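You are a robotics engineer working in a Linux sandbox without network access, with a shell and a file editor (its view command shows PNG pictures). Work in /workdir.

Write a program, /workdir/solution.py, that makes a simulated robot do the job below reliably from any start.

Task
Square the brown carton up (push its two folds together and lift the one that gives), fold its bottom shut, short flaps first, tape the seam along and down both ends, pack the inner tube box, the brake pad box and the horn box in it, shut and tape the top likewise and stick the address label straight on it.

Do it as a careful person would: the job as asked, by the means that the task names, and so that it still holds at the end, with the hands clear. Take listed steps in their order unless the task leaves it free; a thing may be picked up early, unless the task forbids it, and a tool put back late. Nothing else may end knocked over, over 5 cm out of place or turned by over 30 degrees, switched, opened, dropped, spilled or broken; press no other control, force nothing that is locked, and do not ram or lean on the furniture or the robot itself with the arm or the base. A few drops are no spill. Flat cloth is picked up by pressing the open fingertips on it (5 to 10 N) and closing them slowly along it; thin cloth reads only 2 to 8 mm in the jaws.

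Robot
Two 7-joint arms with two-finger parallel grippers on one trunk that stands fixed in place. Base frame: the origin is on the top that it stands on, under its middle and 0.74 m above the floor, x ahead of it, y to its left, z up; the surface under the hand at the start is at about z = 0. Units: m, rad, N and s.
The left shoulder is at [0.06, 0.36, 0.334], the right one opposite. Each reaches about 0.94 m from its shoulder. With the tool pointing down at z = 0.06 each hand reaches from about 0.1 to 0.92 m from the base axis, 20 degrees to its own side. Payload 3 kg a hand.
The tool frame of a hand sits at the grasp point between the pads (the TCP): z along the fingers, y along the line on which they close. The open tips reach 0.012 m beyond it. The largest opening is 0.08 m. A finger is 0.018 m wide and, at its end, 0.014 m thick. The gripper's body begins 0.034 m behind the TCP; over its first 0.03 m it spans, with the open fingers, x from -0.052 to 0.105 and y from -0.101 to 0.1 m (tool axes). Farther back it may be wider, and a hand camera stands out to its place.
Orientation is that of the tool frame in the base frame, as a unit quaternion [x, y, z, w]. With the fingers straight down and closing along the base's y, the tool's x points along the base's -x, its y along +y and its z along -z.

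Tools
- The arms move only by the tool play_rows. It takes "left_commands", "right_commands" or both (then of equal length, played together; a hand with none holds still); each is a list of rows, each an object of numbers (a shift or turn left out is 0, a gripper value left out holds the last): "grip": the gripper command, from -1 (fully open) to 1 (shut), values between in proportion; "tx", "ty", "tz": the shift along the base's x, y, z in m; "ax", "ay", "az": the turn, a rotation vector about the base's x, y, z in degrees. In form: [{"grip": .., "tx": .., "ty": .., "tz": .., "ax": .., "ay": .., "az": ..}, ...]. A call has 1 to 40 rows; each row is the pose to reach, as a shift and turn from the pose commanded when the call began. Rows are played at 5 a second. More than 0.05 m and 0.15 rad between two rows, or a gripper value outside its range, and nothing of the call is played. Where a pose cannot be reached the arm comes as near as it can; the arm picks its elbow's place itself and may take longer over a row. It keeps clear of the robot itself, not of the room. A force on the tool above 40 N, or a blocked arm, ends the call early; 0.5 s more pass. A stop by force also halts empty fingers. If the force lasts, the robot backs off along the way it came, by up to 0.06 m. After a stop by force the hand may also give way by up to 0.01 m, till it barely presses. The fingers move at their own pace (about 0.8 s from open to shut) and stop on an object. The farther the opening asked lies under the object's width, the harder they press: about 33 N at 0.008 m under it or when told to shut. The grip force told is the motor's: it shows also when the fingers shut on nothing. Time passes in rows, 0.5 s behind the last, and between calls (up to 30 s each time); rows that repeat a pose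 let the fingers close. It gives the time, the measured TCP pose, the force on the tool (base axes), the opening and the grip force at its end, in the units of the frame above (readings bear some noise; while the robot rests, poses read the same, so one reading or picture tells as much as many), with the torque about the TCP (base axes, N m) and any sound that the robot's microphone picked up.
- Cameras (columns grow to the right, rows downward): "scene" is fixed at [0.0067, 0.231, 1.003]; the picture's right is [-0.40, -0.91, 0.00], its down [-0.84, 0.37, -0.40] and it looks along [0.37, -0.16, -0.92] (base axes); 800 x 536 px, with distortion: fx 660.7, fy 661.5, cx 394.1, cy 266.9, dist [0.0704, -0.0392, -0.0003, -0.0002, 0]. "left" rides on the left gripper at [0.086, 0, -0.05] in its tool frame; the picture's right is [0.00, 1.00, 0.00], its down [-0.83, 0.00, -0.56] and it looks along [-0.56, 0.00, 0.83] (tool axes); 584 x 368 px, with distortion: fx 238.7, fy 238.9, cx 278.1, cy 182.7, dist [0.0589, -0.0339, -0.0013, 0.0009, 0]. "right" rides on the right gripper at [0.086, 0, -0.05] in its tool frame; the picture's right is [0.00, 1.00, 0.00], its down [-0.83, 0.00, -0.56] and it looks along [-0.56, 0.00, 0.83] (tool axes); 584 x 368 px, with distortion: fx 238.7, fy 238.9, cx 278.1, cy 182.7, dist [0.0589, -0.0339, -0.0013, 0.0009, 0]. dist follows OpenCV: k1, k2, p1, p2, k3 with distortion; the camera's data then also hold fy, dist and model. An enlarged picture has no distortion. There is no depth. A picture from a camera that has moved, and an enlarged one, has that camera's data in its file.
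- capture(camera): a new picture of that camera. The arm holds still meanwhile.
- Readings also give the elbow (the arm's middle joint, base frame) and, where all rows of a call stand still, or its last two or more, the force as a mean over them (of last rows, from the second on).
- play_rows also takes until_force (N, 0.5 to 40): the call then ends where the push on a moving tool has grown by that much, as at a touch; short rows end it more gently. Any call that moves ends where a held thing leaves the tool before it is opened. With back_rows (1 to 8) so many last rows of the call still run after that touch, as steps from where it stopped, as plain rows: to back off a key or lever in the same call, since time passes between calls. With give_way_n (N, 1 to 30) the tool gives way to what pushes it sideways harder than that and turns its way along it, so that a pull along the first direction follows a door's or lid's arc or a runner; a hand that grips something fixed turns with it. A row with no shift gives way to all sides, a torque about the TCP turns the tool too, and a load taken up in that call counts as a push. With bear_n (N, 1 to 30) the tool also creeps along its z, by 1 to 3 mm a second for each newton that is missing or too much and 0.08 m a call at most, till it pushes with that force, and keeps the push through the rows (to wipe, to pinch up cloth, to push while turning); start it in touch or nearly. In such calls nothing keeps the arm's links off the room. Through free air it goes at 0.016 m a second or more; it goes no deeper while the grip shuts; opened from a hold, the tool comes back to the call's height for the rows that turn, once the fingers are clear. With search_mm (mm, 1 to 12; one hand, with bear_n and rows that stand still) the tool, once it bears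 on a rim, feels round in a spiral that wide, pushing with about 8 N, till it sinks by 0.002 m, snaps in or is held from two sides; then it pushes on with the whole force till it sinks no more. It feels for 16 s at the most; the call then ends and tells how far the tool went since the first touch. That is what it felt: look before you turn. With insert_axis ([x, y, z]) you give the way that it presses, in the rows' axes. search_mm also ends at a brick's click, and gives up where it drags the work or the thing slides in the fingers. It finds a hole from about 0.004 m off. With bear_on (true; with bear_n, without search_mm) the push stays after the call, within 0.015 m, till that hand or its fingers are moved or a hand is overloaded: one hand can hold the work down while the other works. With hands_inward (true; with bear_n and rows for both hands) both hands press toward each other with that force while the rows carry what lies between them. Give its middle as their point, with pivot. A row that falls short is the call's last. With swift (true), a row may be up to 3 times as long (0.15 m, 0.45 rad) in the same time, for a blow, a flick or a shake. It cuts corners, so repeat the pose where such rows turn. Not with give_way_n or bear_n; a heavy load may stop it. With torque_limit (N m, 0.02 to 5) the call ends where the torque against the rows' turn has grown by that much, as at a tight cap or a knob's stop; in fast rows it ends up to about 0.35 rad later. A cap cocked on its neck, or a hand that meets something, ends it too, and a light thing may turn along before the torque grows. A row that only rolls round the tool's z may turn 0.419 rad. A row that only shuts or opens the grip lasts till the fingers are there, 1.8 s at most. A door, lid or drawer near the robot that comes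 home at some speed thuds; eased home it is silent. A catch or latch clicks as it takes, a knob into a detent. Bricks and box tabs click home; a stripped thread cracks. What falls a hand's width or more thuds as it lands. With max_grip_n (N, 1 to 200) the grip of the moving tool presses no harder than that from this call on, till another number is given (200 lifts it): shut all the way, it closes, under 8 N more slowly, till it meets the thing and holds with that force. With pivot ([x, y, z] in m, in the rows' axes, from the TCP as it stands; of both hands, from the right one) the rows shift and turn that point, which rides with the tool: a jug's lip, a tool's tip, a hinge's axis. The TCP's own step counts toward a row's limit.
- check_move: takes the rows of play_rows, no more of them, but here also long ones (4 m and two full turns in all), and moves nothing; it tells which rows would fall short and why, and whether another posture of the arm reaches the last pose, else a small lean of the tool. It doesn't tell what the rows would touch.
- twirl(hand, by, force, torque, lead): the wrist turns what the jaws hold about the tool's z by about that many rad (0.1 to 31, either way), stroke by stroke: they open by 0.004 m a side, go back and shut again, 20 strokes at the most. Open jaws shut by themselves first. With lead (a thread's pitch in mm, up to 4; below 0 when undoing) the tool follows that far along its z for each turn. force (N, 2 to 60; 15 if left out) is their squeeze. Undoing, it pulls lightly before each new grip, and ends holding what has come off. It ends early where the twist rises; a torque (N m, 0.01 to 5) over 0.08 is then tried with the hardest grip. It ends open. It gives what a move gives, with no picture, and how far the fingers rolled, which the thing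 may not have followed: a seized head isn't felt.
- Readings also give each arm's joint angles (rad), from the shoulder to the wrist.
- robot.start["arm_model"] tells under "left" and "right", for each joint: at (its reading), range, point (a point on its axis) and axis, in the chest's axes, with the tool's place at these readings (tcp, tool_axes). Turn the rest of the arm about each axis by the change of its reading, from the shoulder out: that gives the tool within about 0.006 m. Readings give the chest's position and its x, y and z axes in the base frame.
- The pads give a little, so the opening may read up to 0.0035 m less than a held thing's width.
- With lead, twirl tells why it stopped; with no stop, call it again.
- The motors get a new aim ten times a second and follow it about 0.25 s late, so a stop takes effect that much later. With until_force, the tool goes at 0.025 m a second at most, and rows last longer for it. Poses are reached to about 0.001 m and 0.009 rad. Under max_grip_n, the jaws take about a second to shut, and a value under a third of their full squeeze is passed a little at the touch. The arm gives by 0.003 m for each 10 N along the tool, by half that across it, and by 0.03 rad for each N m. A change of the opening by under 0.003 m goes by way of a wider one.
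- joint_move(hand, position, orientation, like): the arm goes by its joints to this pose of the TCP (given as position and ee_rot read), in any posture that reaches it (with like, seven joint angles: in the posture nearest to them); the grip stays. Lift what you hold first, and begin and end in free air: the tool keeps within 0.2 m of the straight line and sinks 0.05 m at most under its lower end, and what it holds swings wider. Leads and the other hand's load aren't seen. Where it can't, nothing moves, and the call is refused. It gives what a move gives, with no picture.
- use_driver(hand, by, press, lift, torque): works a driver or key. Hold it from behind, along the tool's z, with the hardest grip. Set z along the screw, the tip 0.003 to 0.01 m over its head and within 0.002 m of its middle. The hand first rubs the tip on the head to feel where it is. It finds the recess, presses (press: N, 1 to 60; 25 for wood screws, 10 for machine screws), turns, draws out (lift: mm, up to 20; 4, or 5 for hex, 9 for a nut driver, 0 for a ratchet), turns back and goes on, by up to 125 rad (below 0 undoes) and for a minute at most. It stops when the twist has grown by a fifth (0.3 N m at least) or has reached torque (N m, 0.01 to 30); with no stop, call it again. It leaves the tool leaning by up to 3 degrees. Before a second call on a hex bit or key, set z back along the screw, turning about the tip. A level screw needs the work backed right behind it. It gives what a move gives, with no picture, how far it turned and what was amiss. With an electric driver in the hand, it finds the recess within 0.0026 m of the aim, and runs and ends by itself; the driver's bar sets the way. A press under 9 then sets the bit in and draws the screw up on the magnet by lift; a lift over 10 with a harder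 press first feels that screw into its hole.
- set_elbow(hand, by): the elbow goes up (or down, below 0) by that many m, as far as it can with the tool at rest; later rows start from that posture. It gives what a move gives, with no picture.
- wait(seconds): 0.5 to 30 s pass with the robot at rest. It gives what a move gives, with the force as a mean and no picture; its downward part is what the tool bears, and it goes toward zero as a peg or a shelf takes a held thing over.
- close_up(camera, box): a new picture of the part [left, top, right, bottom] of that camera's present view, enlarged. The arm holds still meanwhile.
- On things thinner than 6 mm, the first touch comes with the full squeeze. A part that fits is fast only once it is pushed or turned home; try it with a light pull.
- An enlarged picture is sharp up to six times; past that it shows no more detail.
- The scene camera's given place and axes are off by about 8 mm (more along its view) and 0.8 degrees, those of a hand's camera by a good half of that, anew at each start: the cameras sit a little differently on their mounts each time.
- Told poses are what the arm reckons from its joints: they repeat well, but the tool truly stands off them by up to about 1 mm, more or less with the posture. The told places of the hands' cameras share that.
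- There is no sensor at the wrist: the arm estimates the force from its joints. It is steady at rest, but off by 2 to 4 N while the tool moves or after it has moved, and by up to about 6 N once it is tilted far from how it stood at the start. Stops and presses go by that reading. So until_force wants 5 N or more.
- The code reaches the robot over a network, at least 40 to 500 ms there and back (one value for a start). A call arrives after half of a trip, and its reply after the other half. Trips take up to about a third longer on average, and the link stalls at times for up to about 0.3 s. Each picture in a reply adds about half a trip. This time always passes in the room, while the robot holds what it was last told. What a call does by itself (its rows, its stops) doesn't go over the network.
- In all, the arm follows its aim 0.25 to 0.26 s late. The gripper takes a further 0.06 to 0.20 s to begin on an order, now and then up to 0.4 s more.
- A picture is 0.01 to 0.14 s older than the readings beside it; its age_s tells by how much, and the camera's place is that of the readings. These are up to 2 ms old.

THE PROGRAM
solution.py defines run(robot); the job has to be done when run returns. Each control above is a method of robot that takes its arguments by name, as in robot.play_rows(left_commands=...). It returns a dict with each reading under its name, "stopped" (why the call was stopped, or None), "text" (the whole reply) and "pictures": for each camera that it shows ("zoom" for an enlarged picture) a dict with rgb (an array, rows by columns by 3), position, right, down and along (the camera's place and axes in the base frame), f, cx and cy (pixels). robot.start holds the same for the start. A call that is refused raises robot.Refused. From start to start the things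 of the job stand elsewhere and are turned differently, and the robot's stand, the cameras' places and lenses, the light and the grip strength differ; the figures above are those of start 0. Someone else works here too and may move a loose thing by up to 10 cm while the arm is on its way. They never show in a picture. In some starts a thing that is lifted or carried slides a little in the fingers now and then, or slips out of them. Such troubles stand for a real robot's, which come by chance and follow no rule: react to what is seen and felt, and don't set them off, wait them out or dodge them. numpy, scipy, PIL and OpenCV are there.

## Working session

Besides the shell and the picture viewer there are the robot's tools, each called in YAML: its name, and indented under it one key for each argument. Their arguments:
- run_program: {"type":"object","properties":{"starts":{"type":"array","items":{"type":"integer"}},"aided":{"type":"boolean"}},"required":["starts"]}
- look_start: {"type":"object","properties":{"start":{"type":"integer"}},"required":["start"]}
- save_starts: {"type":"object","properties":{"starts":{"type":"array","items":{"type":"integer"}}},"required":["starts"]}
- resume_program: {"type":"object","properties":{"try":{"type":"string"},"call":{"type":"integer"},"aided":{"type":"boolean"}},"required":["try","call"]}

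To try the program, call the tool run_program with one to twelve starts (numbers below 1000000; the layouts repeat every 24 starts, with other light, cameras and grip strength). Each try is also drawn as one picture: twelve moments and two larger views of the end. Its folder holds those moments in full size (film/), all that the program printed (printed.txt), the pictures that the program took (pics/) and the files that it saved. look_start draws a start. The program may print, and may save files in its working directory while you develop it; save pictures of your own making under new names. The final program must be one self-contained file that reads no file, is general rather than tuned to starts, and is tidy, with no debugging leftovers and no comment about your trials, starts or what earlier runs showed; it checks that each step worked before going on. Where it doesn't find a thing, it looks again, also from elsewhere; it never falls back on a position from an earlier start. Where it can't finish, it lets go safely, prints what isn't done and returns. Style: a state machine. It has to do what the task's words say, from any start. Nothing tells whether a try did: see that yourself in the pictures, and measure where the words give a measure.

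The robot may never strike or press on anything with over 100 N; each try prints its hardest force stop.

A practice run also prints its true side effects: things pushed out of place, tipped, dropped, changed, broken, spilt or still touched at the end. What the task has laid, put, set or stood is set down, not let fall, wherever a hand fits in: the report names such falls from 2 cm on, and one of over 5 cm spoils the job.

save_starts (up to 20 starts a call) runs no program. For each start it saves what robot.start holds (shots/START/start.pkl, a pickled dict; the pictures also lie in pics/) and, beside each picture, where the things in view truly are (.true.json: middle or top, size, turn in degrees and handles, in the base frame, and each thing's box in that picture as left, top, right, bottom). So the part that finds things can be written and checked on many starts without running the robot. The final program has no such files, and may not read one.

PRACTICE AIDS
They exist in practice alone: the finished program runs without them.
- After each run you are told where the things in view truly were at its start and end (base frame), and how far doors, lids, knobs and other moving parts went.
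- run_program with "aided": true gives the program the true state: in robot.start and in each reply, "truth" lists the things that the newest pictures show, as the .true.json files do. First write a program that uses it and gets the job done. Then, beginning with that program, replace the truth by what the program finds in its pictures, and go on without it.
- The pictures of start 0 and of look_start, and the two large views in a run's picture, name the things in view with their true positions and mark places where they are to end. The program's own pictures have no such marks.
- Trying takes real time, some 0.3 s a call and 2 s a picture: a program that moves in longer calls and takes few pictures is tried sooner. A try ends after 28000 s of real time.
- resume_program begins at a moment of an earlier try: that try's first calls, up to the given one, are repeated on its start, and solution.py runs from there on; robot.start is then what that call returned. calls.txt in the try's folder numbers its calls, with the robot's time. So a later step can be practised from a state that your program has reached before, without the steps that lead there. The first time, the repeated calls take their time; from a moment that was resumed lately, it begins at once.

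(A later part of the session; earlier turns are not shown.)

```bash
cd /workdir && wc -l src/*.py && cat b.sh && ls runs | tail -5 && cat runs/042_start12/printed.txt | tail -40
```

```text
   154 src/core.py
   123 src/dev.py
    32 src/devbase.py
   258 src/eye.py
   485 src/job.py
   231 src/kin.py
   141 src/look.py
   203 src/nav.py
   320 src/plans.py
   127 src/things.py
  2074 total
#!/bin/sh
# usage: ./b.sh 'python overrides' [RUN CALL]   (dev build; with RUN CALL embeds that saved state)
cd /workdir; cat src/core.py src/kin.py src/nav.py src/eye.py src/things.py src/look.py src/plans.py src/job.py src/dev.py > solution.py
echo "$1" >> solution.py
[ -n "$2" ] && python3 - "$2" "$3" >> solution.py <<'P'
import sys,pickle,zlib,base64
S=pickle.load(open('/workdir/runs/%s/states.pkl'%sys.argv[1],'rb')); n=int(sys.argv[2])
print('RESUME=%r'%base64.b64encode(zlib.compress(pickle.dumps((n,*S[n])))).decode())
P
exit 0
041_start6
041_start7
041_start8
041_start9
042_start12
0 survey: ends[-64.  56.]
  REFUSED joint_move left it found no way there; nothing moved
  REFUSED joint_move left it found no way there; nothing moved
  REFUSED joint_move left it found no way there; nothing moved
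  REFUSED joint_move left it found no way there; nothing moved
30 make_room: brake err(4.7,-0.7,-1) m0.75 [#7 15] 
    l[-0 -0 -0] c[366 -60 8] -4 a2  l-brak w45.8 
    l[-0 -1 -0] c[366 -60 8] -4 a2 
make_room: the left arm finds no way
CRASH RuntimeError('no recovery') 
```

```bash
cd /workdir && cat src/core.py src/kin.py
```

```text
import collections
import copy
import itertools
import math

import cv2
import numpy as np
from scipy.ndimage import map_coordinates
from scipy.spatial.transform import Rotation as Rot

X, Y, Z = np.eye(3)
HANDS = ("left", "right")
OPEN, SHUT = -1.0, 1.0
rad = math.radians


def vec(*a):
    return np.array(a, float)


def unit(v):
    v = np.asarray(v, float)
    return v / np.linalg.norm(v)


def turn(axis, angle):
    return Rot.from_rotvec(unit(axis) * angle).as_matrix()


def rotvec(R):
    return Rot.from_matrix(R).as_rotvec()


def tool(z, x):
    """Tool axes with the fingers along z and the camera's side toward x."""
    z = unit(z)
    x = unit(np.asarray(x, float) - z * np.dot(x, z))
    return np.column_stack([x, np.cross(z, x), z])


def lean(side, tilt, x):
    """Axes of a tool that points down and leans by tilt degrees toward side."""
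    return tool(-Z * math.cos(rad(tilt)) - side * math.sin(rad(tilt)), x)


def heading(degrees):
    return vec(math.cos(rad(degrees)), math.sin(rad(degrees)), 0)


def gap(width):
    """The gripper command for this opening."""
    return float(np.clip(1 - width / 0.04, -1, 1))


class Pose:
    def __init__(self, p, R, grip=None):
        self.p, self.R, self.grip = np.array(p, float), np.array(R, float), grip

    def moved(self, d, grip=None):
        return Pose(self.p + d, self.R, grip)

    def on(self, p, R):
        """This pose, given in the frame (p, R), in the base frame."""
        return Pose(p + R @ self.p, R @ self.R, self.grip)

    def toward(self, other, t):
        R = Rot.from_rotvec(rotvec(other.R @ self.R.T) * t).as_matrix() @ self.R
        return Pose(self.p + (other.p - self.p) * t, R, other.grip)


CAM_AT = vec(0.086, 0, -0.05)
CAM_AXES = Rot.from_matrix(np.array([[0, 1, 0], [-0.827, 0, -0.5622], [-0.5622, 0, 0.827]]).T).as_matrix()


def view_pose(target, side, tilt, distance, high=0):
    """The tool pose from which the hand's camera sees target, high degrees above the picture's middle.

    The camera stands off the vertical through target by tilt degrees toward side.
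    """
    along, right = lean(side, tilt + high, side)[:, 2], np.cross(side, Z)
    R = np.column_stack([right, np.cross(along, right), along]) @ CAM_AXES.T
    return Pose(target - distance * lean(side, tilt, side)[:, 2] - R @ CAM_AT, R)


class Arms:
    """Both arms, commanded by poses in the base frame."""

    def __init__(self, robot):
        self.robot = robot
        self.reply = robot.start
        self.heard = ""
        self.aim = {h: self.pose(h) for h in HANDS}

    def pose(self, hand):
        return Pose(self.reply[hand + "_position"], Rot.from_quat(self.reply[hand + "_ee_rot"]).as_matrix())

    def force(self, hand):
        return np.array(self.reply[hand + "_wrist_force"])

    def width(self, hand):
        return self.reply[hand + "_width"]

    def joints(self, hand):
        return np.array(self.reply[hand + "_joint angles"])

    def sync(self, *hands):
        for h in hands or HANDS:
            self.aim[h] = self.pose(h)

    def rows(self, hand, poses):
        start, out = self.aim[hand], []
        for q in poses:
            row = dict(zip(("tx", "ty", "tz"), map(float, q.p - start.p)))
            row.update(zip(("ax", "ay", "az"), map(float, np.degrees(rotvec(q.R @ start.R.T)))))
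            if q.grip is not None:
                row["grip"] = float(q.grip)
            out.append(row)
        return out

    def play(self, paths, **options):
        """Play one pose a row; gives why it stopped, or None."""
        count = len(next(iter(paths.values())))
        for i in range(0, count, 40):
            args = {h + "_commands": self.rows(h, p[i:i + 40]) for h, p in paths.items()}
            self.reply = self.robot.play_rows(**args, **options)
            self.heard += str(self.reply.get("heard", ""))
            if self.reply["stopped"]:
                self.sync()
                return self.reply["stopped"]
            short = [key for key in self.reply if "out of reach" in key]
            if short:
                self.sync(*paths)
                return short[0]
            for h, p in paths.items():
                self.aim[h] = p[i:i + 40][-1]
        return None

    def move(self, step=0.04, spin=0.13, hold=0, left=None, right=None, **options):
        """Go through waypoints on straight lines, both hands in step."""
        ways = {h: w if isinstance(w, list) else [w] for h, w in (("left", left), ("right", right)) if w is not None}
        paths = dense({h: [self.aim[h]] + w for h, w in ways.items()}, step, spin)
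        paths = {h: p[1:] + p[-1:] * hold for h, p in paths.items()}
        return self.play(paths, **options)

    def grip(self, hand, value, **options):
        return self.play({hand: [self.aim[hand].moved(0, value)]}, **options)

    def swing(self, hand, pose, like=None):
        args = dict(hand=hand, position=pose.p.tolist(), orientation=Rot.from_matrix(pose.R).as_quat().tolist())
        if like is not None:
            args["like"] = [float(a) for a in like]
        self.reply = self.robot.joint_move(**args)
        self.aim[hand] = self.pose(hand) if self.reply["stopped"] else Pose(pose.p, pose.R)
        return self.reply["stopped"]


# Arm geometry. Joint readings are mapped onto the usual link frames of the arm.
SHOULDER = {"left": vec(0.06, 0.36, 0.334), "right": vec(0.06, -0.36, 0.334)}
UPPER, FORE, CRANK, WRIST, HAND = 0.316, 0.384, 0.0825, 0.088, 0.2072
JOINT_LO = vec(-2.862, -1.728, -2.862, 0.105, -2.862, -0.2, -3.648)
JOINT_HI = vec(2.862, 1.728, 2.862, 3.037, 2.862, 3.124, 2.077)
PARKED = vec(-0.42, -0.3, 0, 2.18, 0, 1.26, -0.42)
MIRROR, FLIP = np.diag([1.0, -1.0, 1.0]), np.diag([-1.0, 1.0, -1.0])


def _rot(axis, q):
    c, s = np.cos(q), np.sin(q)
    R = np.zeros(np.shape(q) + (3, 3))
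    i, j = (axis + 1) % 3, (axis + 2) % 3
    R[..., axis, axis] = 1
    R[..., i, i], R[..., i, j], R[..., j, i], R[..., j, j] = c, -s, s, c
    return R


def links(q):
    """Origin and axes of the right arm's seven links and of its tool, from the shoulder, for q (..., 7)."""
    o = np.zeros(q.shape[:-1] + (3,))
    R1 = _rot(2, q[..., 0])
    R2 = R1 @ _rot(1, q[..., 1])
    R3 = R2 @ _rot(2, q[..., 2])
    elbow = R3 @ vec(CRANK, 0, UPPER)
    R4 = R3 @ _rot(1, q[..., 3])
    wrist = elbow + R4 @ vec(-CRANK, 0, FORE)
    R5 = R4 @ _rot(2, q[..., 4])
    R6 = R5 @ _rot(1, q[..., 5] - math.pi)
    flange = wrist + R6 @ vec(WRIST, 0, 0)
    R7 = R6 @ _rot(2, -q[..., 6]) @ FLIP
    return [(o, R1), (o, R2), (o, R3), (elbow, R4), (wrist, R5), (wrist, R6), (flange + R7[..., 2] * HAND, R7)]


def as_right(hand, pose):
    """A tool pose from the shoulder; the left arm's is mirrored so that one model serves both."""
    p, R = pose.p - SHOULDER[hand], pose.R
    return (MIRROR @ p, MIRROR @ R @ MIRROR) if hand == "left" else (p, R)


def forward(hand, q):
    p, R = links(np.asarray(q, float))[-1]
    if hand == "left":
        p, R = MIRROR @ p, MIRROR @ R @ MIRROR
    return Pose(p + SHOULDER[hand], R)


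def follow(hand, q, poses):
    """The joints (len(poses), n, 7) along a tool path from n start postures, moving the joints least."""
    out = []
    for pose in poses:
        p, R = as_right(hand, pose)
        for _ in range(3):
            L = links(q)
            tcp, axes = L[-1]
            spin = np.stack([M[..., k] for (_, M), k in zip(L, (2, 1, 2, 1, 2, 1, 2))], -2)
            arms = tcp[:, None] - np.stack([o for o, _ in L], -2)
            J = np.concatenate([np.cross(spin, arms), spin], -1)
            error = np.concatenate([p - tcp, 0.5 * np.cross(axes, R[None], axis=1).sum(-1)], -1)
            step = np.linalg.solve(J.swapaxes(1, 2) @ J + 1e-5 * np.eye(6), error[..., None])
            q = q + np.clip((J @ step)[..., 0], -0.4, 0.4)
        lost = np.linalg.norm(links(q)[-1][0] - p, axis=-1) > 0.002
        q = np.where(lost[:, None], JOINT_HI + 1, q)
        out.append(q)
    return np.array(out)


def postures(hand, pose, spacing=0.04):
    """The joint solutions (n, 7) for a tool pose, sampled along the last joint."""
    p, R = as_right(hand, pose)
    q7 = np.arange(JOINT_LO[6], JOINT_HI[6], spacing)
    R6 = R @ FLIP @ _rot(2, q7)
    wrist = p - HAND * R[:, 2] - WRIST * R6[..., 0]
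    la, lb = math.hypot(CRANK, UPPER), math.hypot(CRANK, FORE)
    out = []
    with np.errstate(invalid="ignore"):
        q4 = math.atan2(CRANK, UPPER) + math.atan2(CRANK, FORE) + np.arccos(
            (np.sum(wrist ** 2, -1) - la ** 2 - lb ** 2) / (2 * la * lb))
        v4 = _rot(1, -q4) @ vec(CRANK, 0, UPPER) + vec(-CRANK, 0, FORE)
        v6 = np.einsum("nij,ni->nj", R6, wrist)
        mid, half = np.arctan2(-v6[:, 0], v6[:, 2]), np.arccos(v4[:, 2] / np.hypot(v6[:, 0], v6[:, 2]))
        for b in (mid + half, mid - half):
            w = np.einsum("nij,nj->ni", _rot(1, b), v6)
            q5 = np.arctan2(0, v4[:, 0]) - np.arctan2(w[:, 1], w[:, 0])
            R3 = R6 @ _rot(1, -b) @ _rot(2, -q5) @ _rot(1, -q4)
            for s in (1, -1):
                q = np.stack([np.arctan2(s * R3[:, 1, 2], s * R3[:, 0, 2]), s * np.arccos(np.clip(R3[:, 2, 2], -1, 1)),
                              np.arctan2(s * R3[:, 2, 1], -s * R3[:, 2, 0]), q4, q5, b + math.pi, q7], -1)
                out.append(JOINT_LO + (q - JOINT_LO) % (2 * math.pi))
    out = np.concatenate(out)
    return out[np.all(out <= JOINT_HI, -1)]


# Balls (x, y, z, radius) that cover the links; keyed by the link's number, 6 is the hand.
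BALLS = {
    0: [(-0.025, 0, -0.3, 0.1), (0, 0, -0.25, 0.074), (0, 0, -0.19, 0.07), (0, 0, -0.11, 0.07), (0, 0.068, 0, 0.07), (0, -0.068, 0, 0.07)],
    2: [(0, 0, 0.09, 0.07), (0, 0, 0.16, 0.062), (0, 0, 0.22, 0.062), (0.04, 0, 0.28, 0.07),
        (CRANK, 0.055, UPPER, 0.06), (CRANK, -0.055, UPPER, 0.06)],
    3: [(-0.05, 0, 0.04, 0.068), (-CRANK, 0, 0.11, 0.06), (-CRANK, 0, 0.17, 0.058)],
    4: [(0, 0.05, -0.16, 0.04), (0, 0.075, -0.11, 0.038), (0, 0.08, -0.06, 0.04), (0, 0.07, 0, 0.055)],
    5: [(0, 0, 0, 0.052), (0.045, 0, 0, 0.05), (WRIST, 0, 0.04, 0.047), (WRIST, 0, -0.02, 0.047),
        (WRIST, 0, -0.07, 0.047)],
    6: [(0, y, z, 0.025) for y in (-0.082, -0.04, 0, 0.04, 0.082) for z in (-0.055, -0.09)]
    + [(0.092, 0, -0.067, 0.025), (0.055, 0, -0.085, 0.012), (-0.04, 0, -0.064, 0.024),
       (-0.06, 0.06, -0.125, 0.022), (-0.06, -0.06, -0.125, 0.022)],
}
FINGER_BALLS = [(0, y, 0, 0.014) for y in (-0.047, 0, 0.047)]
POLE = np.array([(0.018 - 0.2 * z, 0, z, 0.022) for z in np.arange(0.09, 1.0, 0.035)]
                + [(x, 0, 0.06, 0.045) for x in (-0.05, 0, 0.05)])


def balls(hand, q, load=()):
    """Centres (..., n, 3), radii and link numbers of an arm's balls; those of a load count as link 7."""
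    L, centres, radii, owner = links(q), [], [], []
    for k, group in list(BALLS.items()) + ([(7, load)] if len(load) else []):
        b = np.array(group, float)
        if hand == "left" and k == 7:
            b[:, 1] *= -1
        o, R = L[min(k, 6)]
        centres.append(o[..., None, :] + b[:, :3] @ R.swapaxes(-1, -2))
        radii.append(b[:, 3])
        owner.append(np.full(len(b), k))
    centres = np.concatenate(centres, -2)
    if hand == "left":
        centres = centres @ MIRROR
    return centres + SHOULDER[hand], np.concatenate(radii), np.concatenate(owner)


def ball_gap(a, ra, b, rb):
    square = (a * a).sum(-1)[..., None] + (b * b).sum(-1)[..., None, :] - 2 * a @ b.swapaxes(-1, -2)
    return (np.sqrt(np.maximum(square, 0)) - ra[:, None] - rb).min((-1, -2))


class Block:
    """A box in the room: its middle, its axes and its size."""

    def __init__(self, p, R, size):
        self.p, self.R, self.size = np.array(p, float), np.array(R, float), np.array(size, float)

    def at(self, *local):
        return self.p + self.R @ vec(*local)

    def distance(self, points):
        d = np.abs((points - self.p) @ self.R) - self.size / 2
        return np.linalg.norm(np.maximum(d, 0), axis=-1) + np.minimum(d.max(-1), 0)


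def _skin(lo, hi, spacing=0.02):
    grid = np.stack(np.meshgrid(*[np.linspace(a, b, 2 + int((b - a) / spacing)) for a, b in zip(lo, hi)]), -1)
    grid = grid.reshape(-1, 3)
    return grid[((grid == lo) | (grid == hi)).any(1)]


HAND_PARTS = np.array([((-0.02, -0.103, -0.112), (0.02, 0.103, -0.034)),
                       ((-0.052, -0.018, -0.083), (-0.02, 0.018, -0.045)),
                       ((0.075, -0.018, -0.085), (0.11, 0.018, -0.05))])
HAND_SKIN = np.concatenate([_skin(lo, hi) for lo, hi in HAND_PARTS])
FINGER_SKIN = _skin((-0.009, 0, -0.03), (0.009, 0.014, 0.012))


def hand_room(poses, blocks, touching=()):
    """The room between the hand and the things along a path; the fingers may touch the things named."""
    body = np.array([q.p + HAND_SKIN @ q.R.T for q in poses])
    fingers = []
    for q in poses:
        finger = FINGER_SKIN + Y * (0.04 if q.grip is None else 0.02 * (1 - q.grip))
        fingers.append(q.p + np.concatenate([finger, finger @ MIRROR]) @ q.R.T)
    whole = np.concatenate([body, fingers], 1)
    room = {"hand at table": body[..., 2].min()}
    for name, block in blocks.items():
        room["hand at " + name] = block.distance(body if name in touching else whole).min()
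    return room


def hands_apart(plan):
    """The least room between the two hands' bodies at the waypoints of a plan."""
    if len(plan) < 2:
        return 1.0
    points = np.array([(a.p + HAND_SKIN @ a.R.T - b.p) @ b.R for a, b in zip(*plan.values())])
    return min(Block((lo + hi) / 2, np.eye(3), hi - lo).distance(points).min() for lo, hi in HAND_PARTS)


def clearances(hand, q, blocks, others=None, load=(), free=False):
    """How much room (m) postures q (..., 7) leave, by kind; a joint's distance to its stop counts at 0.2 m/rad."""
    c, r, k = balls(hand, q, load)

    def pair(one, two):
        return ball_gap(c[..., one, :], r[one], c[..., two, :], r[two])

    moving, arm = k > 0, (k > 0) & (k < 6)
    room = {"joints": 0.2 * np.minimum(q - JOINT_LO, JOINT_HI - q).min(-1),
            "self": np.minimum(np.minimum(pair(k >= 4, k == 0), pair(k >= 6, (k == 2) | (k == 3))) - 0.01,
                               pair(k >= 6, k == 4) + 0.015),
            "pole": ball_gap(c[..., moving, :], r[moving], POLE[:, :3], POLE[:, 3]),
            "table": (c[..., arm, 2] - r[arm]).min(-1) - 0.02,
            "wall": (0.74 - c[..., 0] - r).min(-1)}
    coarse = moving if free else arm
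    for name, block in blocks.items():
        room[name] = (block.distance(c[..., coarse, :]) - r[coarse]).min(-1)
    if others is not None:
        room["other arm"] = ball_gap(c[..., moving, :], r[moving], *others) - 0.01
    return room


def least(room):
    return np.min(list(room.values()), 0)


def stride(a, b, step=0.04, spin=0.13):
    """How many steps lie between two poses."""
    return max(np.linalg.norm(a.p - b.p) / step, np.linalg.norm(rotvec(b.R @ a.R.T)) / spin)


def dense(plan, step=0.04, spin=0.13):
    """Tool paths cut into short steps, the same number for both hands."""
    out = {h: [ways[0]] for h, ways in plan.items()}
    for i in range(1, max(map(len, plan.values()))):
        legs = {h: (out[h][-1], ways[min(i, len(ways) - 1)]) for h, ways in plan.items()}
        n = max(1, math.ceil(max(stride(a, b, step, spin) for a, b in legs.values()) - 1e-6))
        for h, (a, b) in legs.items():
            out[h] += [a.toward(b, (k + 1) / n) for k in range(n)]
    return out


def arms_apart(left, right, loads):
    """The room between the arms in these postures; what is left between the hands themselves does not count."""
    (a, ra, ka), (b, rb, kb) = balls("left", left, loads["left"]), balls("right", right, loads["right"])
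    return np.minimum(ball_gap(a[..., (ka > 0) & (ka != 6), :], ra[(ka > 0) & (ka != 6)], b, rb),
                      ball_gap(a[..., ka == 6, :], ra[ka == 6], b[..., kb != 6, :], rb[kb != 6])) - 0.01
```

```bash
cd /workdir && cat src/nav.py src/dev.py
```

```text
class Trouble(Exception):
    """A step did not work."""


def other(hand):
    return HANDS[hand == "left"]


def swept(hand, track, load=()):
    centres, radii, _ = balls(hand, track, load)
    return centres.reshape(-1, 3), np.tile(radii, len(track))


def nearest(postures, chains):
    return np.linalg.norm(postures[:, None] - np.array([chain[-1] for chain in chains]), axis=-1).argmin(1)


class Mover(Arms):
    """Arms that know the room: they choose postures and swing between them without touching anything."""

    def __init__(self, robot):
        super().__init__(robot)
        self.blocks = {}
        self.load = {h: [] for h in HANDS}
        self.busy = set()
        self.random = np.random.default_rng(0)

    def others(self, hand):
        h = other(hand)
        return balls(h, self.joints(h), self.load[h] + FINGER_BALLS)[:2]

    def free_room(self, hand, q):
        """The room (..., kinds) that postures leave in free air, fingers and load included."""
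        load = self.load[hand] + FINGER_BALLS
        c, r, _ = balls(hand, q, load)
        room = clearances(hand, q, self.blocks, self.others(hand), load, free=True)
        room["joints"], room["self"] = room["joints"] + 0.02, room["self"] + 0.01
        return np.stack(list(room.values()) + [(c[..., 5:, 2] - r[5:]).min(-1)], -1)

    def fit(self, hand, path, blocks, others, until, later):
        """Some unlike ways (steps, n, 7) for an arm to follow a tool path, and the room that each leaves."""
        q = postures(hand, path[0], 0.06)
        q = q[least(clearances(hand, q, blocks, others, self.load[hand])) > -0.02] if len(q) else q
        if not len(q):
            return None, np.full(1, -1.0)
        track = follow(hand, q, path)
        room = clearances(hand, track, blocks, others, self.load[hand])
        if others is not None:
            room["other arm"][until:] = 1
        if later:
            room["later"] = np.tile(clearances(hand, track[-1], {}, later)["other arm"], (len(path), 1))
        strides = np.array([max(0.2, stride(a, b)) for a, b in zip(path[:1] + path, path)])
        room["pace"] = 0.08 * (0.75 - np.abs(np.diff(track, axis=0, prepend=track[:1])).max(-1) / strides[:, None])
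        room = least(room).min(0)
        keep = []
        for i in np.argsort(-room):
            if len(keep) < 12 and all(np.abs(q[i] - q[k]).max() > 0.12 for k in keep):
                keep.append(i)
        return track[:, keep], room[keep]

    def choose(self, options, touching=(), instead=None, enough=0.025, tries=12, shared=None, later={}, idle=PARKED):
        """The best of several plans, each a tool path for one hand or both; earlier plans win a tie.

        Gives the room that it leaves, the plan and the postures along it. The fingers may touch the
        things named in touching, and instead replaces blocks (None: leaves one out). A busy arm stays
        where it is, with shared for only so many waypoints; an idle one is taken to be in the posture idle. later gives, for a hand, the balls of the
        other arm's next work, which it has to end clear of.
        """
        blocks = {name: block for name, block in {**self.blocks, **(instead or {})}.items() if block is not None}
        ranked = [(min([3 * min(hand_room(w, blocks, touching).values()) for w in dense(plan).values()]
                       + [1.5 * hands_apart(plan)]), plan) for plan in options]
        ranked.sort(key=lambda entry: -min(entry[0], enough))
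        best = (-1.0, None, None)
        for limit, plan in ranked[:tries]:
            if min(limit, enough) <= best[0]:
                break
            tracks, room, cost = {}, np.full((1, 1), limit), 0
            for hand, path in dense(plan).items():
                others = None if other(hand) in plan else self.others(hand) if other(hand) in self.busy \
                    else balls(other(hand), idle, FINGER_BALLS)[:2]
                until = len(dense({hand: plan[hand][:shared]})[hand])
                tracks[hand], margin = self.fit(hand, path, blocks, others, until, later.get(hand))
                shape = (-1, 1) if hand == "left" else (1, -1)
                room = np.minimum(room, margin.reshape(shape))
                if room.max() <= best[0]:
                    break
                cost = cost + np.linalg.norm(tracks[hand][0] - self.joints(hand), axis=1).reshape(shape)
            else:
                if len(plan) > 1:
                    apart = arms_apart(tracks["left"][:, :, None], tracks["right"][:, None], self.load)
                    room = np.minimum(room, apart.min(0))
                pick = np.unravel_index((np.minimum(room, enough) + 0.2 * room - 0.0008 * cost).argmax(), room.shape)
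                if room[pick] > best[0]:
                    best = (min(room[pick], enough), plan, {h: t[:, pick[HANDS.index(h)]] for h, t in tracks.items()})
        return best

    def line_free(self, hand, a, b, need):
        """Whether straight joint paths from a to b (both (..., 7)) leave the room needed."""
        t = np.linspace(0, 1, 25).reshape((-1,) + (1,) * max(np.ndim(a), np.ndim(b)))
        q = a + (b - a) * t
        tcp = links(q)[-1][0]
        stray = np.linalg.norm(tcp - tcp[0] - (tcp[-1] - tcp[0]) * t, axis=-1).max(0) > 0.19
        sinks = tcp[..., 2].min(0) < np.minimum(tcp[0, ..., 2], tcp[-1, ..., 2]) - 0.045
        return ~stray & ~sinks & (self.free_room(hand, q) >= need).all((0, -1))

    def route(self, hand, goal, wish):
        """Postures to swing through, the goal last: two trees of straight legs grow till they meet."""
        start = self.joints(hand)
        need = np.minimum(wish, self.free_room(hand, np.array([start, goal])).min(0) - 0.003)
        if self.line_free(hand, start, goal, need):
            return [goal]
        trees = [[[start]], [[goal]]]
        for i in range(80):
            grown, facing = trees[i % 2], trees[1 - i % 2]
            need = np.minimum(need, wish + 0.005 - i / 4000)
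            aims = start + (goal - start) * self.random.uniform(0, 1, (40, 1))
            aims = np.clip(aims + self.random.normal(0, 0.5 + i / 80, (40, 7)), JOINT_LO + 0.1, JOINT_HI - 0.1)
            stems = [grown[k] for k in nearest(aims, grown)]
            roots = np.array([chain[-1] for chain in stems])
            tips = roots + (aims - roots) * self.random.uniform(0.1, 0.7, (40, 1))
            good = self.line_free(hand, roots, tips, need) & (self.free_room(hand, tips) > need + 0.005).all(-1)
            new = [stems[k] + [tips[k]] for k in np.flatnonzero(good)]
            if not new:
                continue
            grown += new
            mates = [facing[k] for k in nearest(tips[good], facing)]
            met = self.line_free(hand, tips[good], np.array([chain[-1] for chain in mates]), need)
            found = [self.shorten(hand, (new[k] + mates[k][::-1])[::-1 if i % 2 else 1], need)
                     for k in np.flatnonzero(met)[:5]]
            if found:
                return min(found, key=lambda c: np.linalg.norm(np.diff(c, axis=0), axis=1).sum() + len(c))[1:]
        return None

    def shorten(self, hand, chain, need):
        out, i = [chain[0]], 0
        while i < len(chain) - 1:
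            free = self.line_free(hand, chain[i], np.array(chain[i + 1:]), need)
            i += 1 + max(np.flatnonzero(free), default=0)
            out.append(chain[i])
        return out

    def travel(self, hand, pose, goal):
        """Swing through free air to a pose, in the posture goal."""
        if np.abs(goal - self.joints(hand)).max() < 0.25 and np.linalg.norm(pose.p - self.aim[hand].p) < 0.03:
            return self.go(**{hand: pose.moved(0)})
        for wish in (0.028, 0.04, 0.05, 0.025):
            chain = self.route(hand, goal, wish)
            try:
                for q in chain or ():
                    self.check(self.swing(hand, pose if q is chain[-1] else forward(hand, q), q))
                if chain:
                    return
            except self.robot.Refused:
                self.sync(hand)
            if other(hand) not in self.busy and not self.parked(other(hand)):
                self.busy.add(hand)
                try:
                    self.park(other(hand))
                finally:
                    self.busy.discard(hand)
            else:
                self.move(**{hand: self.aim[hand].moved(0.03 * Z)})
        raise Trouble("the %s arm finds no way" % hand)

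    def check(self, stop):
        if stop:
            raise Trouble(stop)

    def go(self, **how):
        """A move that has to reach its end."""
        self.check(self.move(**how))

    def parked(self, hand):
        return np.abs(self.joints(hand) - PARKED).max() < 0.2

    def park(self, hand):
        if not self.parked(hand):
            self.travel(hand, forward(hand, PARKED), PARKED)

    def enter(self, plan, tracks):
        """Bring the hands to the start of a plan, the one first that has more room there."""
        room = {h: ball_gap(*balls(h, t[::3], self.load[h])[:2], *self.others(h)) for h, t in tracks.items()}
        order = sorted(plan, key=lambda h: -room[h][0])
        first = order[0]
        if other(first) not in self.busy and (room[first][0] if len(plan) > 1 else room[first].min()) < 0.05:
            self.park(other(first))
        self.travel(first, plan[first][0], tracks[first][0])
        if len(plan) > 1:
            self.busy.add(first)
            try:
                self.travel(order[1], plan[order[1]][0], tracks[order[1]][0])
            finally:
                self.busy.discard(first)

    def approach(self, options, need=0.0, **limits):
        """Go to the start of the best plan, in postures that can follow it; gives that plan."""
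        room, plan, tracks = self.choose(options, **limits)
        if room < need:
            raise Trouble("it is out of reach")
        self.enter(plan, tracks)
        return plan


# ---- development only ----
import pickle as _pk, traceback as _tb, base64 as _b64, zlib as _zl, time as _time, os as _os
np.set_printoptions(precision=0, suppress=True, linewidth=200)
RESUME=None; STOP=None; LOUD=()
class Logged:
    def __init__(s,robot):
        s._r=robot; s.start=robot.start; s.Refused=robot.Refused; s.dry=getattr(type(robot),'dry_',False); s.n=0
        s.log=[('start',{},{k:v for k,v in robot.start.items() if k!='pictures'})]; s.T={t['name']:t for t in robot.start.get('truth',[])}
    def __getattr__(s,n):
        def call(**k):
            try: r=getattr(s._r,n)(**k)
            except s.Refused as e:
                print('  REFUSED',n,k.get('hand',''),str(e)[:70]); s.log.append(('refused',k,{})); raise
            s.n+=1; s.log.append((n,k,{q:v for q,v in r.items() if q!='pictures'}))
            for t in r.get('truth',[]): s.T[t['name']]=dict(t,n=s.n)
            return r
        return call
def fit_carton(T):
    T={n[13:]:t for n,t in T.items() if n.startswith('brown carton')}
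    al=[T[n]['now'] if n!='back wall' else 180-T[n]['now'] for n in ('left wall','right wall','back wall') if n in T]
    al=rad(np.mean(al)) if al else rad(88); d=vec(math.cos(al),0,math.sin(al)); o=vec(-d[2],0,d[0])
    W={'front':vec(0,0,0),'left':vec(-.115,0,.002)+.08*d+.002*o,'right':vec(.115,0,.002)+.08*d-.002*o,'back':vec(0,0,.004)+.16*d}
    A,B=[],[]; F=np.full((2,4),np.nan)
    for w,p in W.items():
        n='' if w=='front' else w+' wall'
        if n in T: A.append(p); B.append(T[n]['centre'])
        for e,s in (('top',1),('bottom',-1)):
            n='%s %s flap'%(w,e)
            if n in T: A.append(p+Y*s*(.051 if w in ('front','back') else .047)); B.append(T[n]['pivot']); F[int(s>0),('right','back','left','front').index(w)]=T[n]['now']
    A,B=np.array(A),np.array(B)
    if len(A)<3 or np.linalg.matrix_rank(A-A.mean(0),1e-3)<2: return None
    R=Rot.align_vectors(B-B.mean(0),A-A.mean(0))[0].as_matrix()
    return B.mean(0)-R@A.mean(0)+R@(vec(0,0,.002)+.08*d),R,math.degrees(al),F
def why(a,total,index,plan,tracks,touching=(),instead=None,**k):
    blocks={n:b for n,b in {**a.blocks,**(instead or {})}.items() if b is not None}
    s='#%d %.0f'%(index,1e3*total)
    if total>=.0149: return s
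    s+=(' apart %.0f arms %.0f'%(1e3*hands_apart(plan),1e3*arms_apart(tracks['left'],tracks['right'],a.load).min()) if len(plan)>1 else '')
    for hand,Q in tracks.items():
        room=clearances(hand,Q,blocks,None if len(plan)>1 or 'shared' in k else a.others(hand) if other(hand) in a.busy else balls(other(hand),PARKED,FINGER_BALLS)[:2],a.load[hand])
        n=min(room,key=lambda n:room[n].min()); hr=hand_room(dense(plan)[hand],blocks,touching); h=min(hr,key=hr.get)
        s+=' |%s %s %.0f@%d/%d'%(hand[0],n,1e3*room[n].min(),room[n].argmin(),len(Q))+(' %s %.0f'%(h[5:],1e3*hr[h]) if hr[h]<.006 else '')
    return s
TRUE={'gun':'red tape gun','label':'address label','stuck label':'address label','leaflet':'carton leaflet'}
class Dev(Job):
    line=''; state=''
    def say(s,t): s.line+=' '+t
    def flush(s):
        if s.line: print(s.line)
        s.line=''
    def approach(s,options,need=0.0,**k):
        room,plan,tracks=s.choose(options,**k); s.say('['+(why(s,room,options.index(plan),plan,tracks,**k) if plan else 'no plan')+']')
        if room<need: raise Trouble('it is out of reach')
        s.enter(plan,tracks); return plan
    def release(s,hand,grip):
        s.say('put%s'%(s.aim[hand].p[:2]*100)); Job.release(s,hand,grip)
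    def grasp(s,hand,name,*k):
        s.say(hand[0]+'-'+name[:4]); Job.grasp(s,hand,name,*k); s.robot.dry or s.say('w%.1f'%(1e3*s.width(hand)))
    def cdesc(s,c):
        t='(%.0f,%.0f,%.0f a%.0f m%.2f)'%(*c.p[:2]*1e3,math.degrees(c.yaw)+90,c.corner,c.match)
        f=fit_carton({n:t for n,t in s.robot.T.items() if t.get('n',0)>=s.robot.n-8}) if not s.robot.dry else None
        if f:
            t+=' err(%.1f,%.1f,%.1f,%.1f a%.0f)'%(*(c.p-f[0])*1e3,math.degrees(rotvec(c.R@f[1].T)[2]),c.corner-f[2])
            if abs(c.R[2,1])>.5: t+=' fl%s/%s'%(c.flaps[c.end],f[3][c.end])
        elif abs(c.R[2,1])>.5 and not s.robot.dry: t+=' fl%s'%c.flaps[c.end]
        return ' '.join(t.replace('.]',']').replace('. ',' ').split())
    def find(s,name,hands=HANDS,others=()):
        if s.robot.dry: s.views_of(name,hands); return s.things[name]
        t=Job.find(s,name,hands,others); q=s.robot.T.get(TRUE.get(name,name))
        if name=='carton': s.say(s.cdesc(t))
        elif q: s.say('%s err(%.1f,%.1f,%.0f) m%.2f'%(name[:5],*1e3*(((t.at(-.1415,.0505,0) if name=='gun' else t.p)-q['centre'])@t.R)[:2],(math.degrees(t.yaw)-q['yaw']+90)%180-90,t.match))
        else: s.say('%s m%.2f'%(name[:5],t.match))
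        return t
    def picture(s,hand): return None if s.robot.dry else Job.picture(s,hand)
    def confirm(s,name,hands):
        if not s.robot.dry: Job.confirm(s,name,hands)
    def survey_table(s):
        if not s.robot.dry: Job.survey_table(s); return s.say('ends%s'%(100*np.array(s.ends)))
        s.tour(SURVEY); s.blocks={}; T=s.robot.T
        for n,(m,*_) in SEARCH.items():
            q=T[TRUE.get(n,'brown carton' if n=='carton' else n)]; R=turn(Z,rad(q['yaw'])); p=vec(*q['centre'][:2],m.p[2])+R@{'carton':vec(.08,0,0),'gun':vec(.1415,-.0505,0)}.get(n,0*X); s.note(n,m.placed(p,R))
        e=max(s.things['leaflet'].p[1]+.58,max(s.things[n].p[1] for n in [*BOXES,'label'])+.08); s.ends=[e-1.2,e]
    def go(s,**how):
        if s.robot.dry: s.robot._r.job=s
        try: Job.go(s,**how)
        finally:
            if s.state in LOUD and not s.robot.dry:
                t=' '.join('%s%s'%(h[0],s.force(h)) for h in HANDS if h in how); f=fit_carton({t['name']:t for t in s.reply.get('truth',[])})
                if f: t+=' c%s %.0f a%.0f %s'%(f[0]*1e3,math.degrees(math.atan2(f[1][1,0],f[1][0,0]))+90,f[2],f[3][int(f[1][2,1]>0)] if abs(f[1][2,1])>.5 else '')
                s.say('\n    '+' '.join(t.replace('.]',']').replace('. ',' ').split())+' '+str(s.reply.get('heard',''))[:20])
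    def step(s,state):
        s.flush(); s.state=state; s.line='%d %s:'%(s.robot.n+s.base,state)
        if state==STOP: s.flush(); return 'done'
        if not s.robot.dry:
            keep={k:v for k,v in s.__dict__.items() if k in ('things','blocks','load','busy','held','holding','ends','stuck','gun_home','to_pack','cameras','aim','bare_map')}
            s.saved[s.robot.n+s.base]=(state,freeze(keep))
        try: return Job.step(s,state)
        finally: s.flush()
    def recover(s):
        if s.robot.dry or ONCE: raise RuntimeError('no recovery')
        Job.recover(s)
ONCE=False
def freeze(o):
    if isinstance(o,dict): return {k:freeze(v) for k,v in o.items()}
    if isinstance(o,(Thing,Block,Pose,Camera)): return ('@',type(o).__name__,freeze(o.__dict__))
    return copy.deepcopy(o)
def thaw(o):
    if isinstance(o,dict): return {k:thaw(v) for k,v in o.items()}
    if isinstance(o,tuple) and len(o)==3 and isinstance(o[0],str) and o[0]=='@':
        n=globals()[o[1]].__new__(globals()[o[1]]); n.__dict__.update(thaw(o[2])); return n
    return o
def run(robot):
    L=Logged(robot); a=Dev(L); a.saved={}; a.base=0; state='survey'
    if RESUME:
        a.base,state,keep=_pk.loads(_zl.decompress(_b64.b64decode(RESUME))); a.__dict__.update(thaw(keep)); a.sync()
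    try: a.run(state)
    except Exception as e:
        a.flush(); f=_tb.extract_tb(e.__traceback__); print('CRASH',repr(e),[(x.name,x.lineno) for x in f[-4:]] if 'no recovery' not in str(e) else '')
    finally:
        a.flush()
        if not L.dry: _pk.dump(L.log,open('log.pkl','wb')); _pk.dump(a.saved,open('states.pkl','wb'))
```

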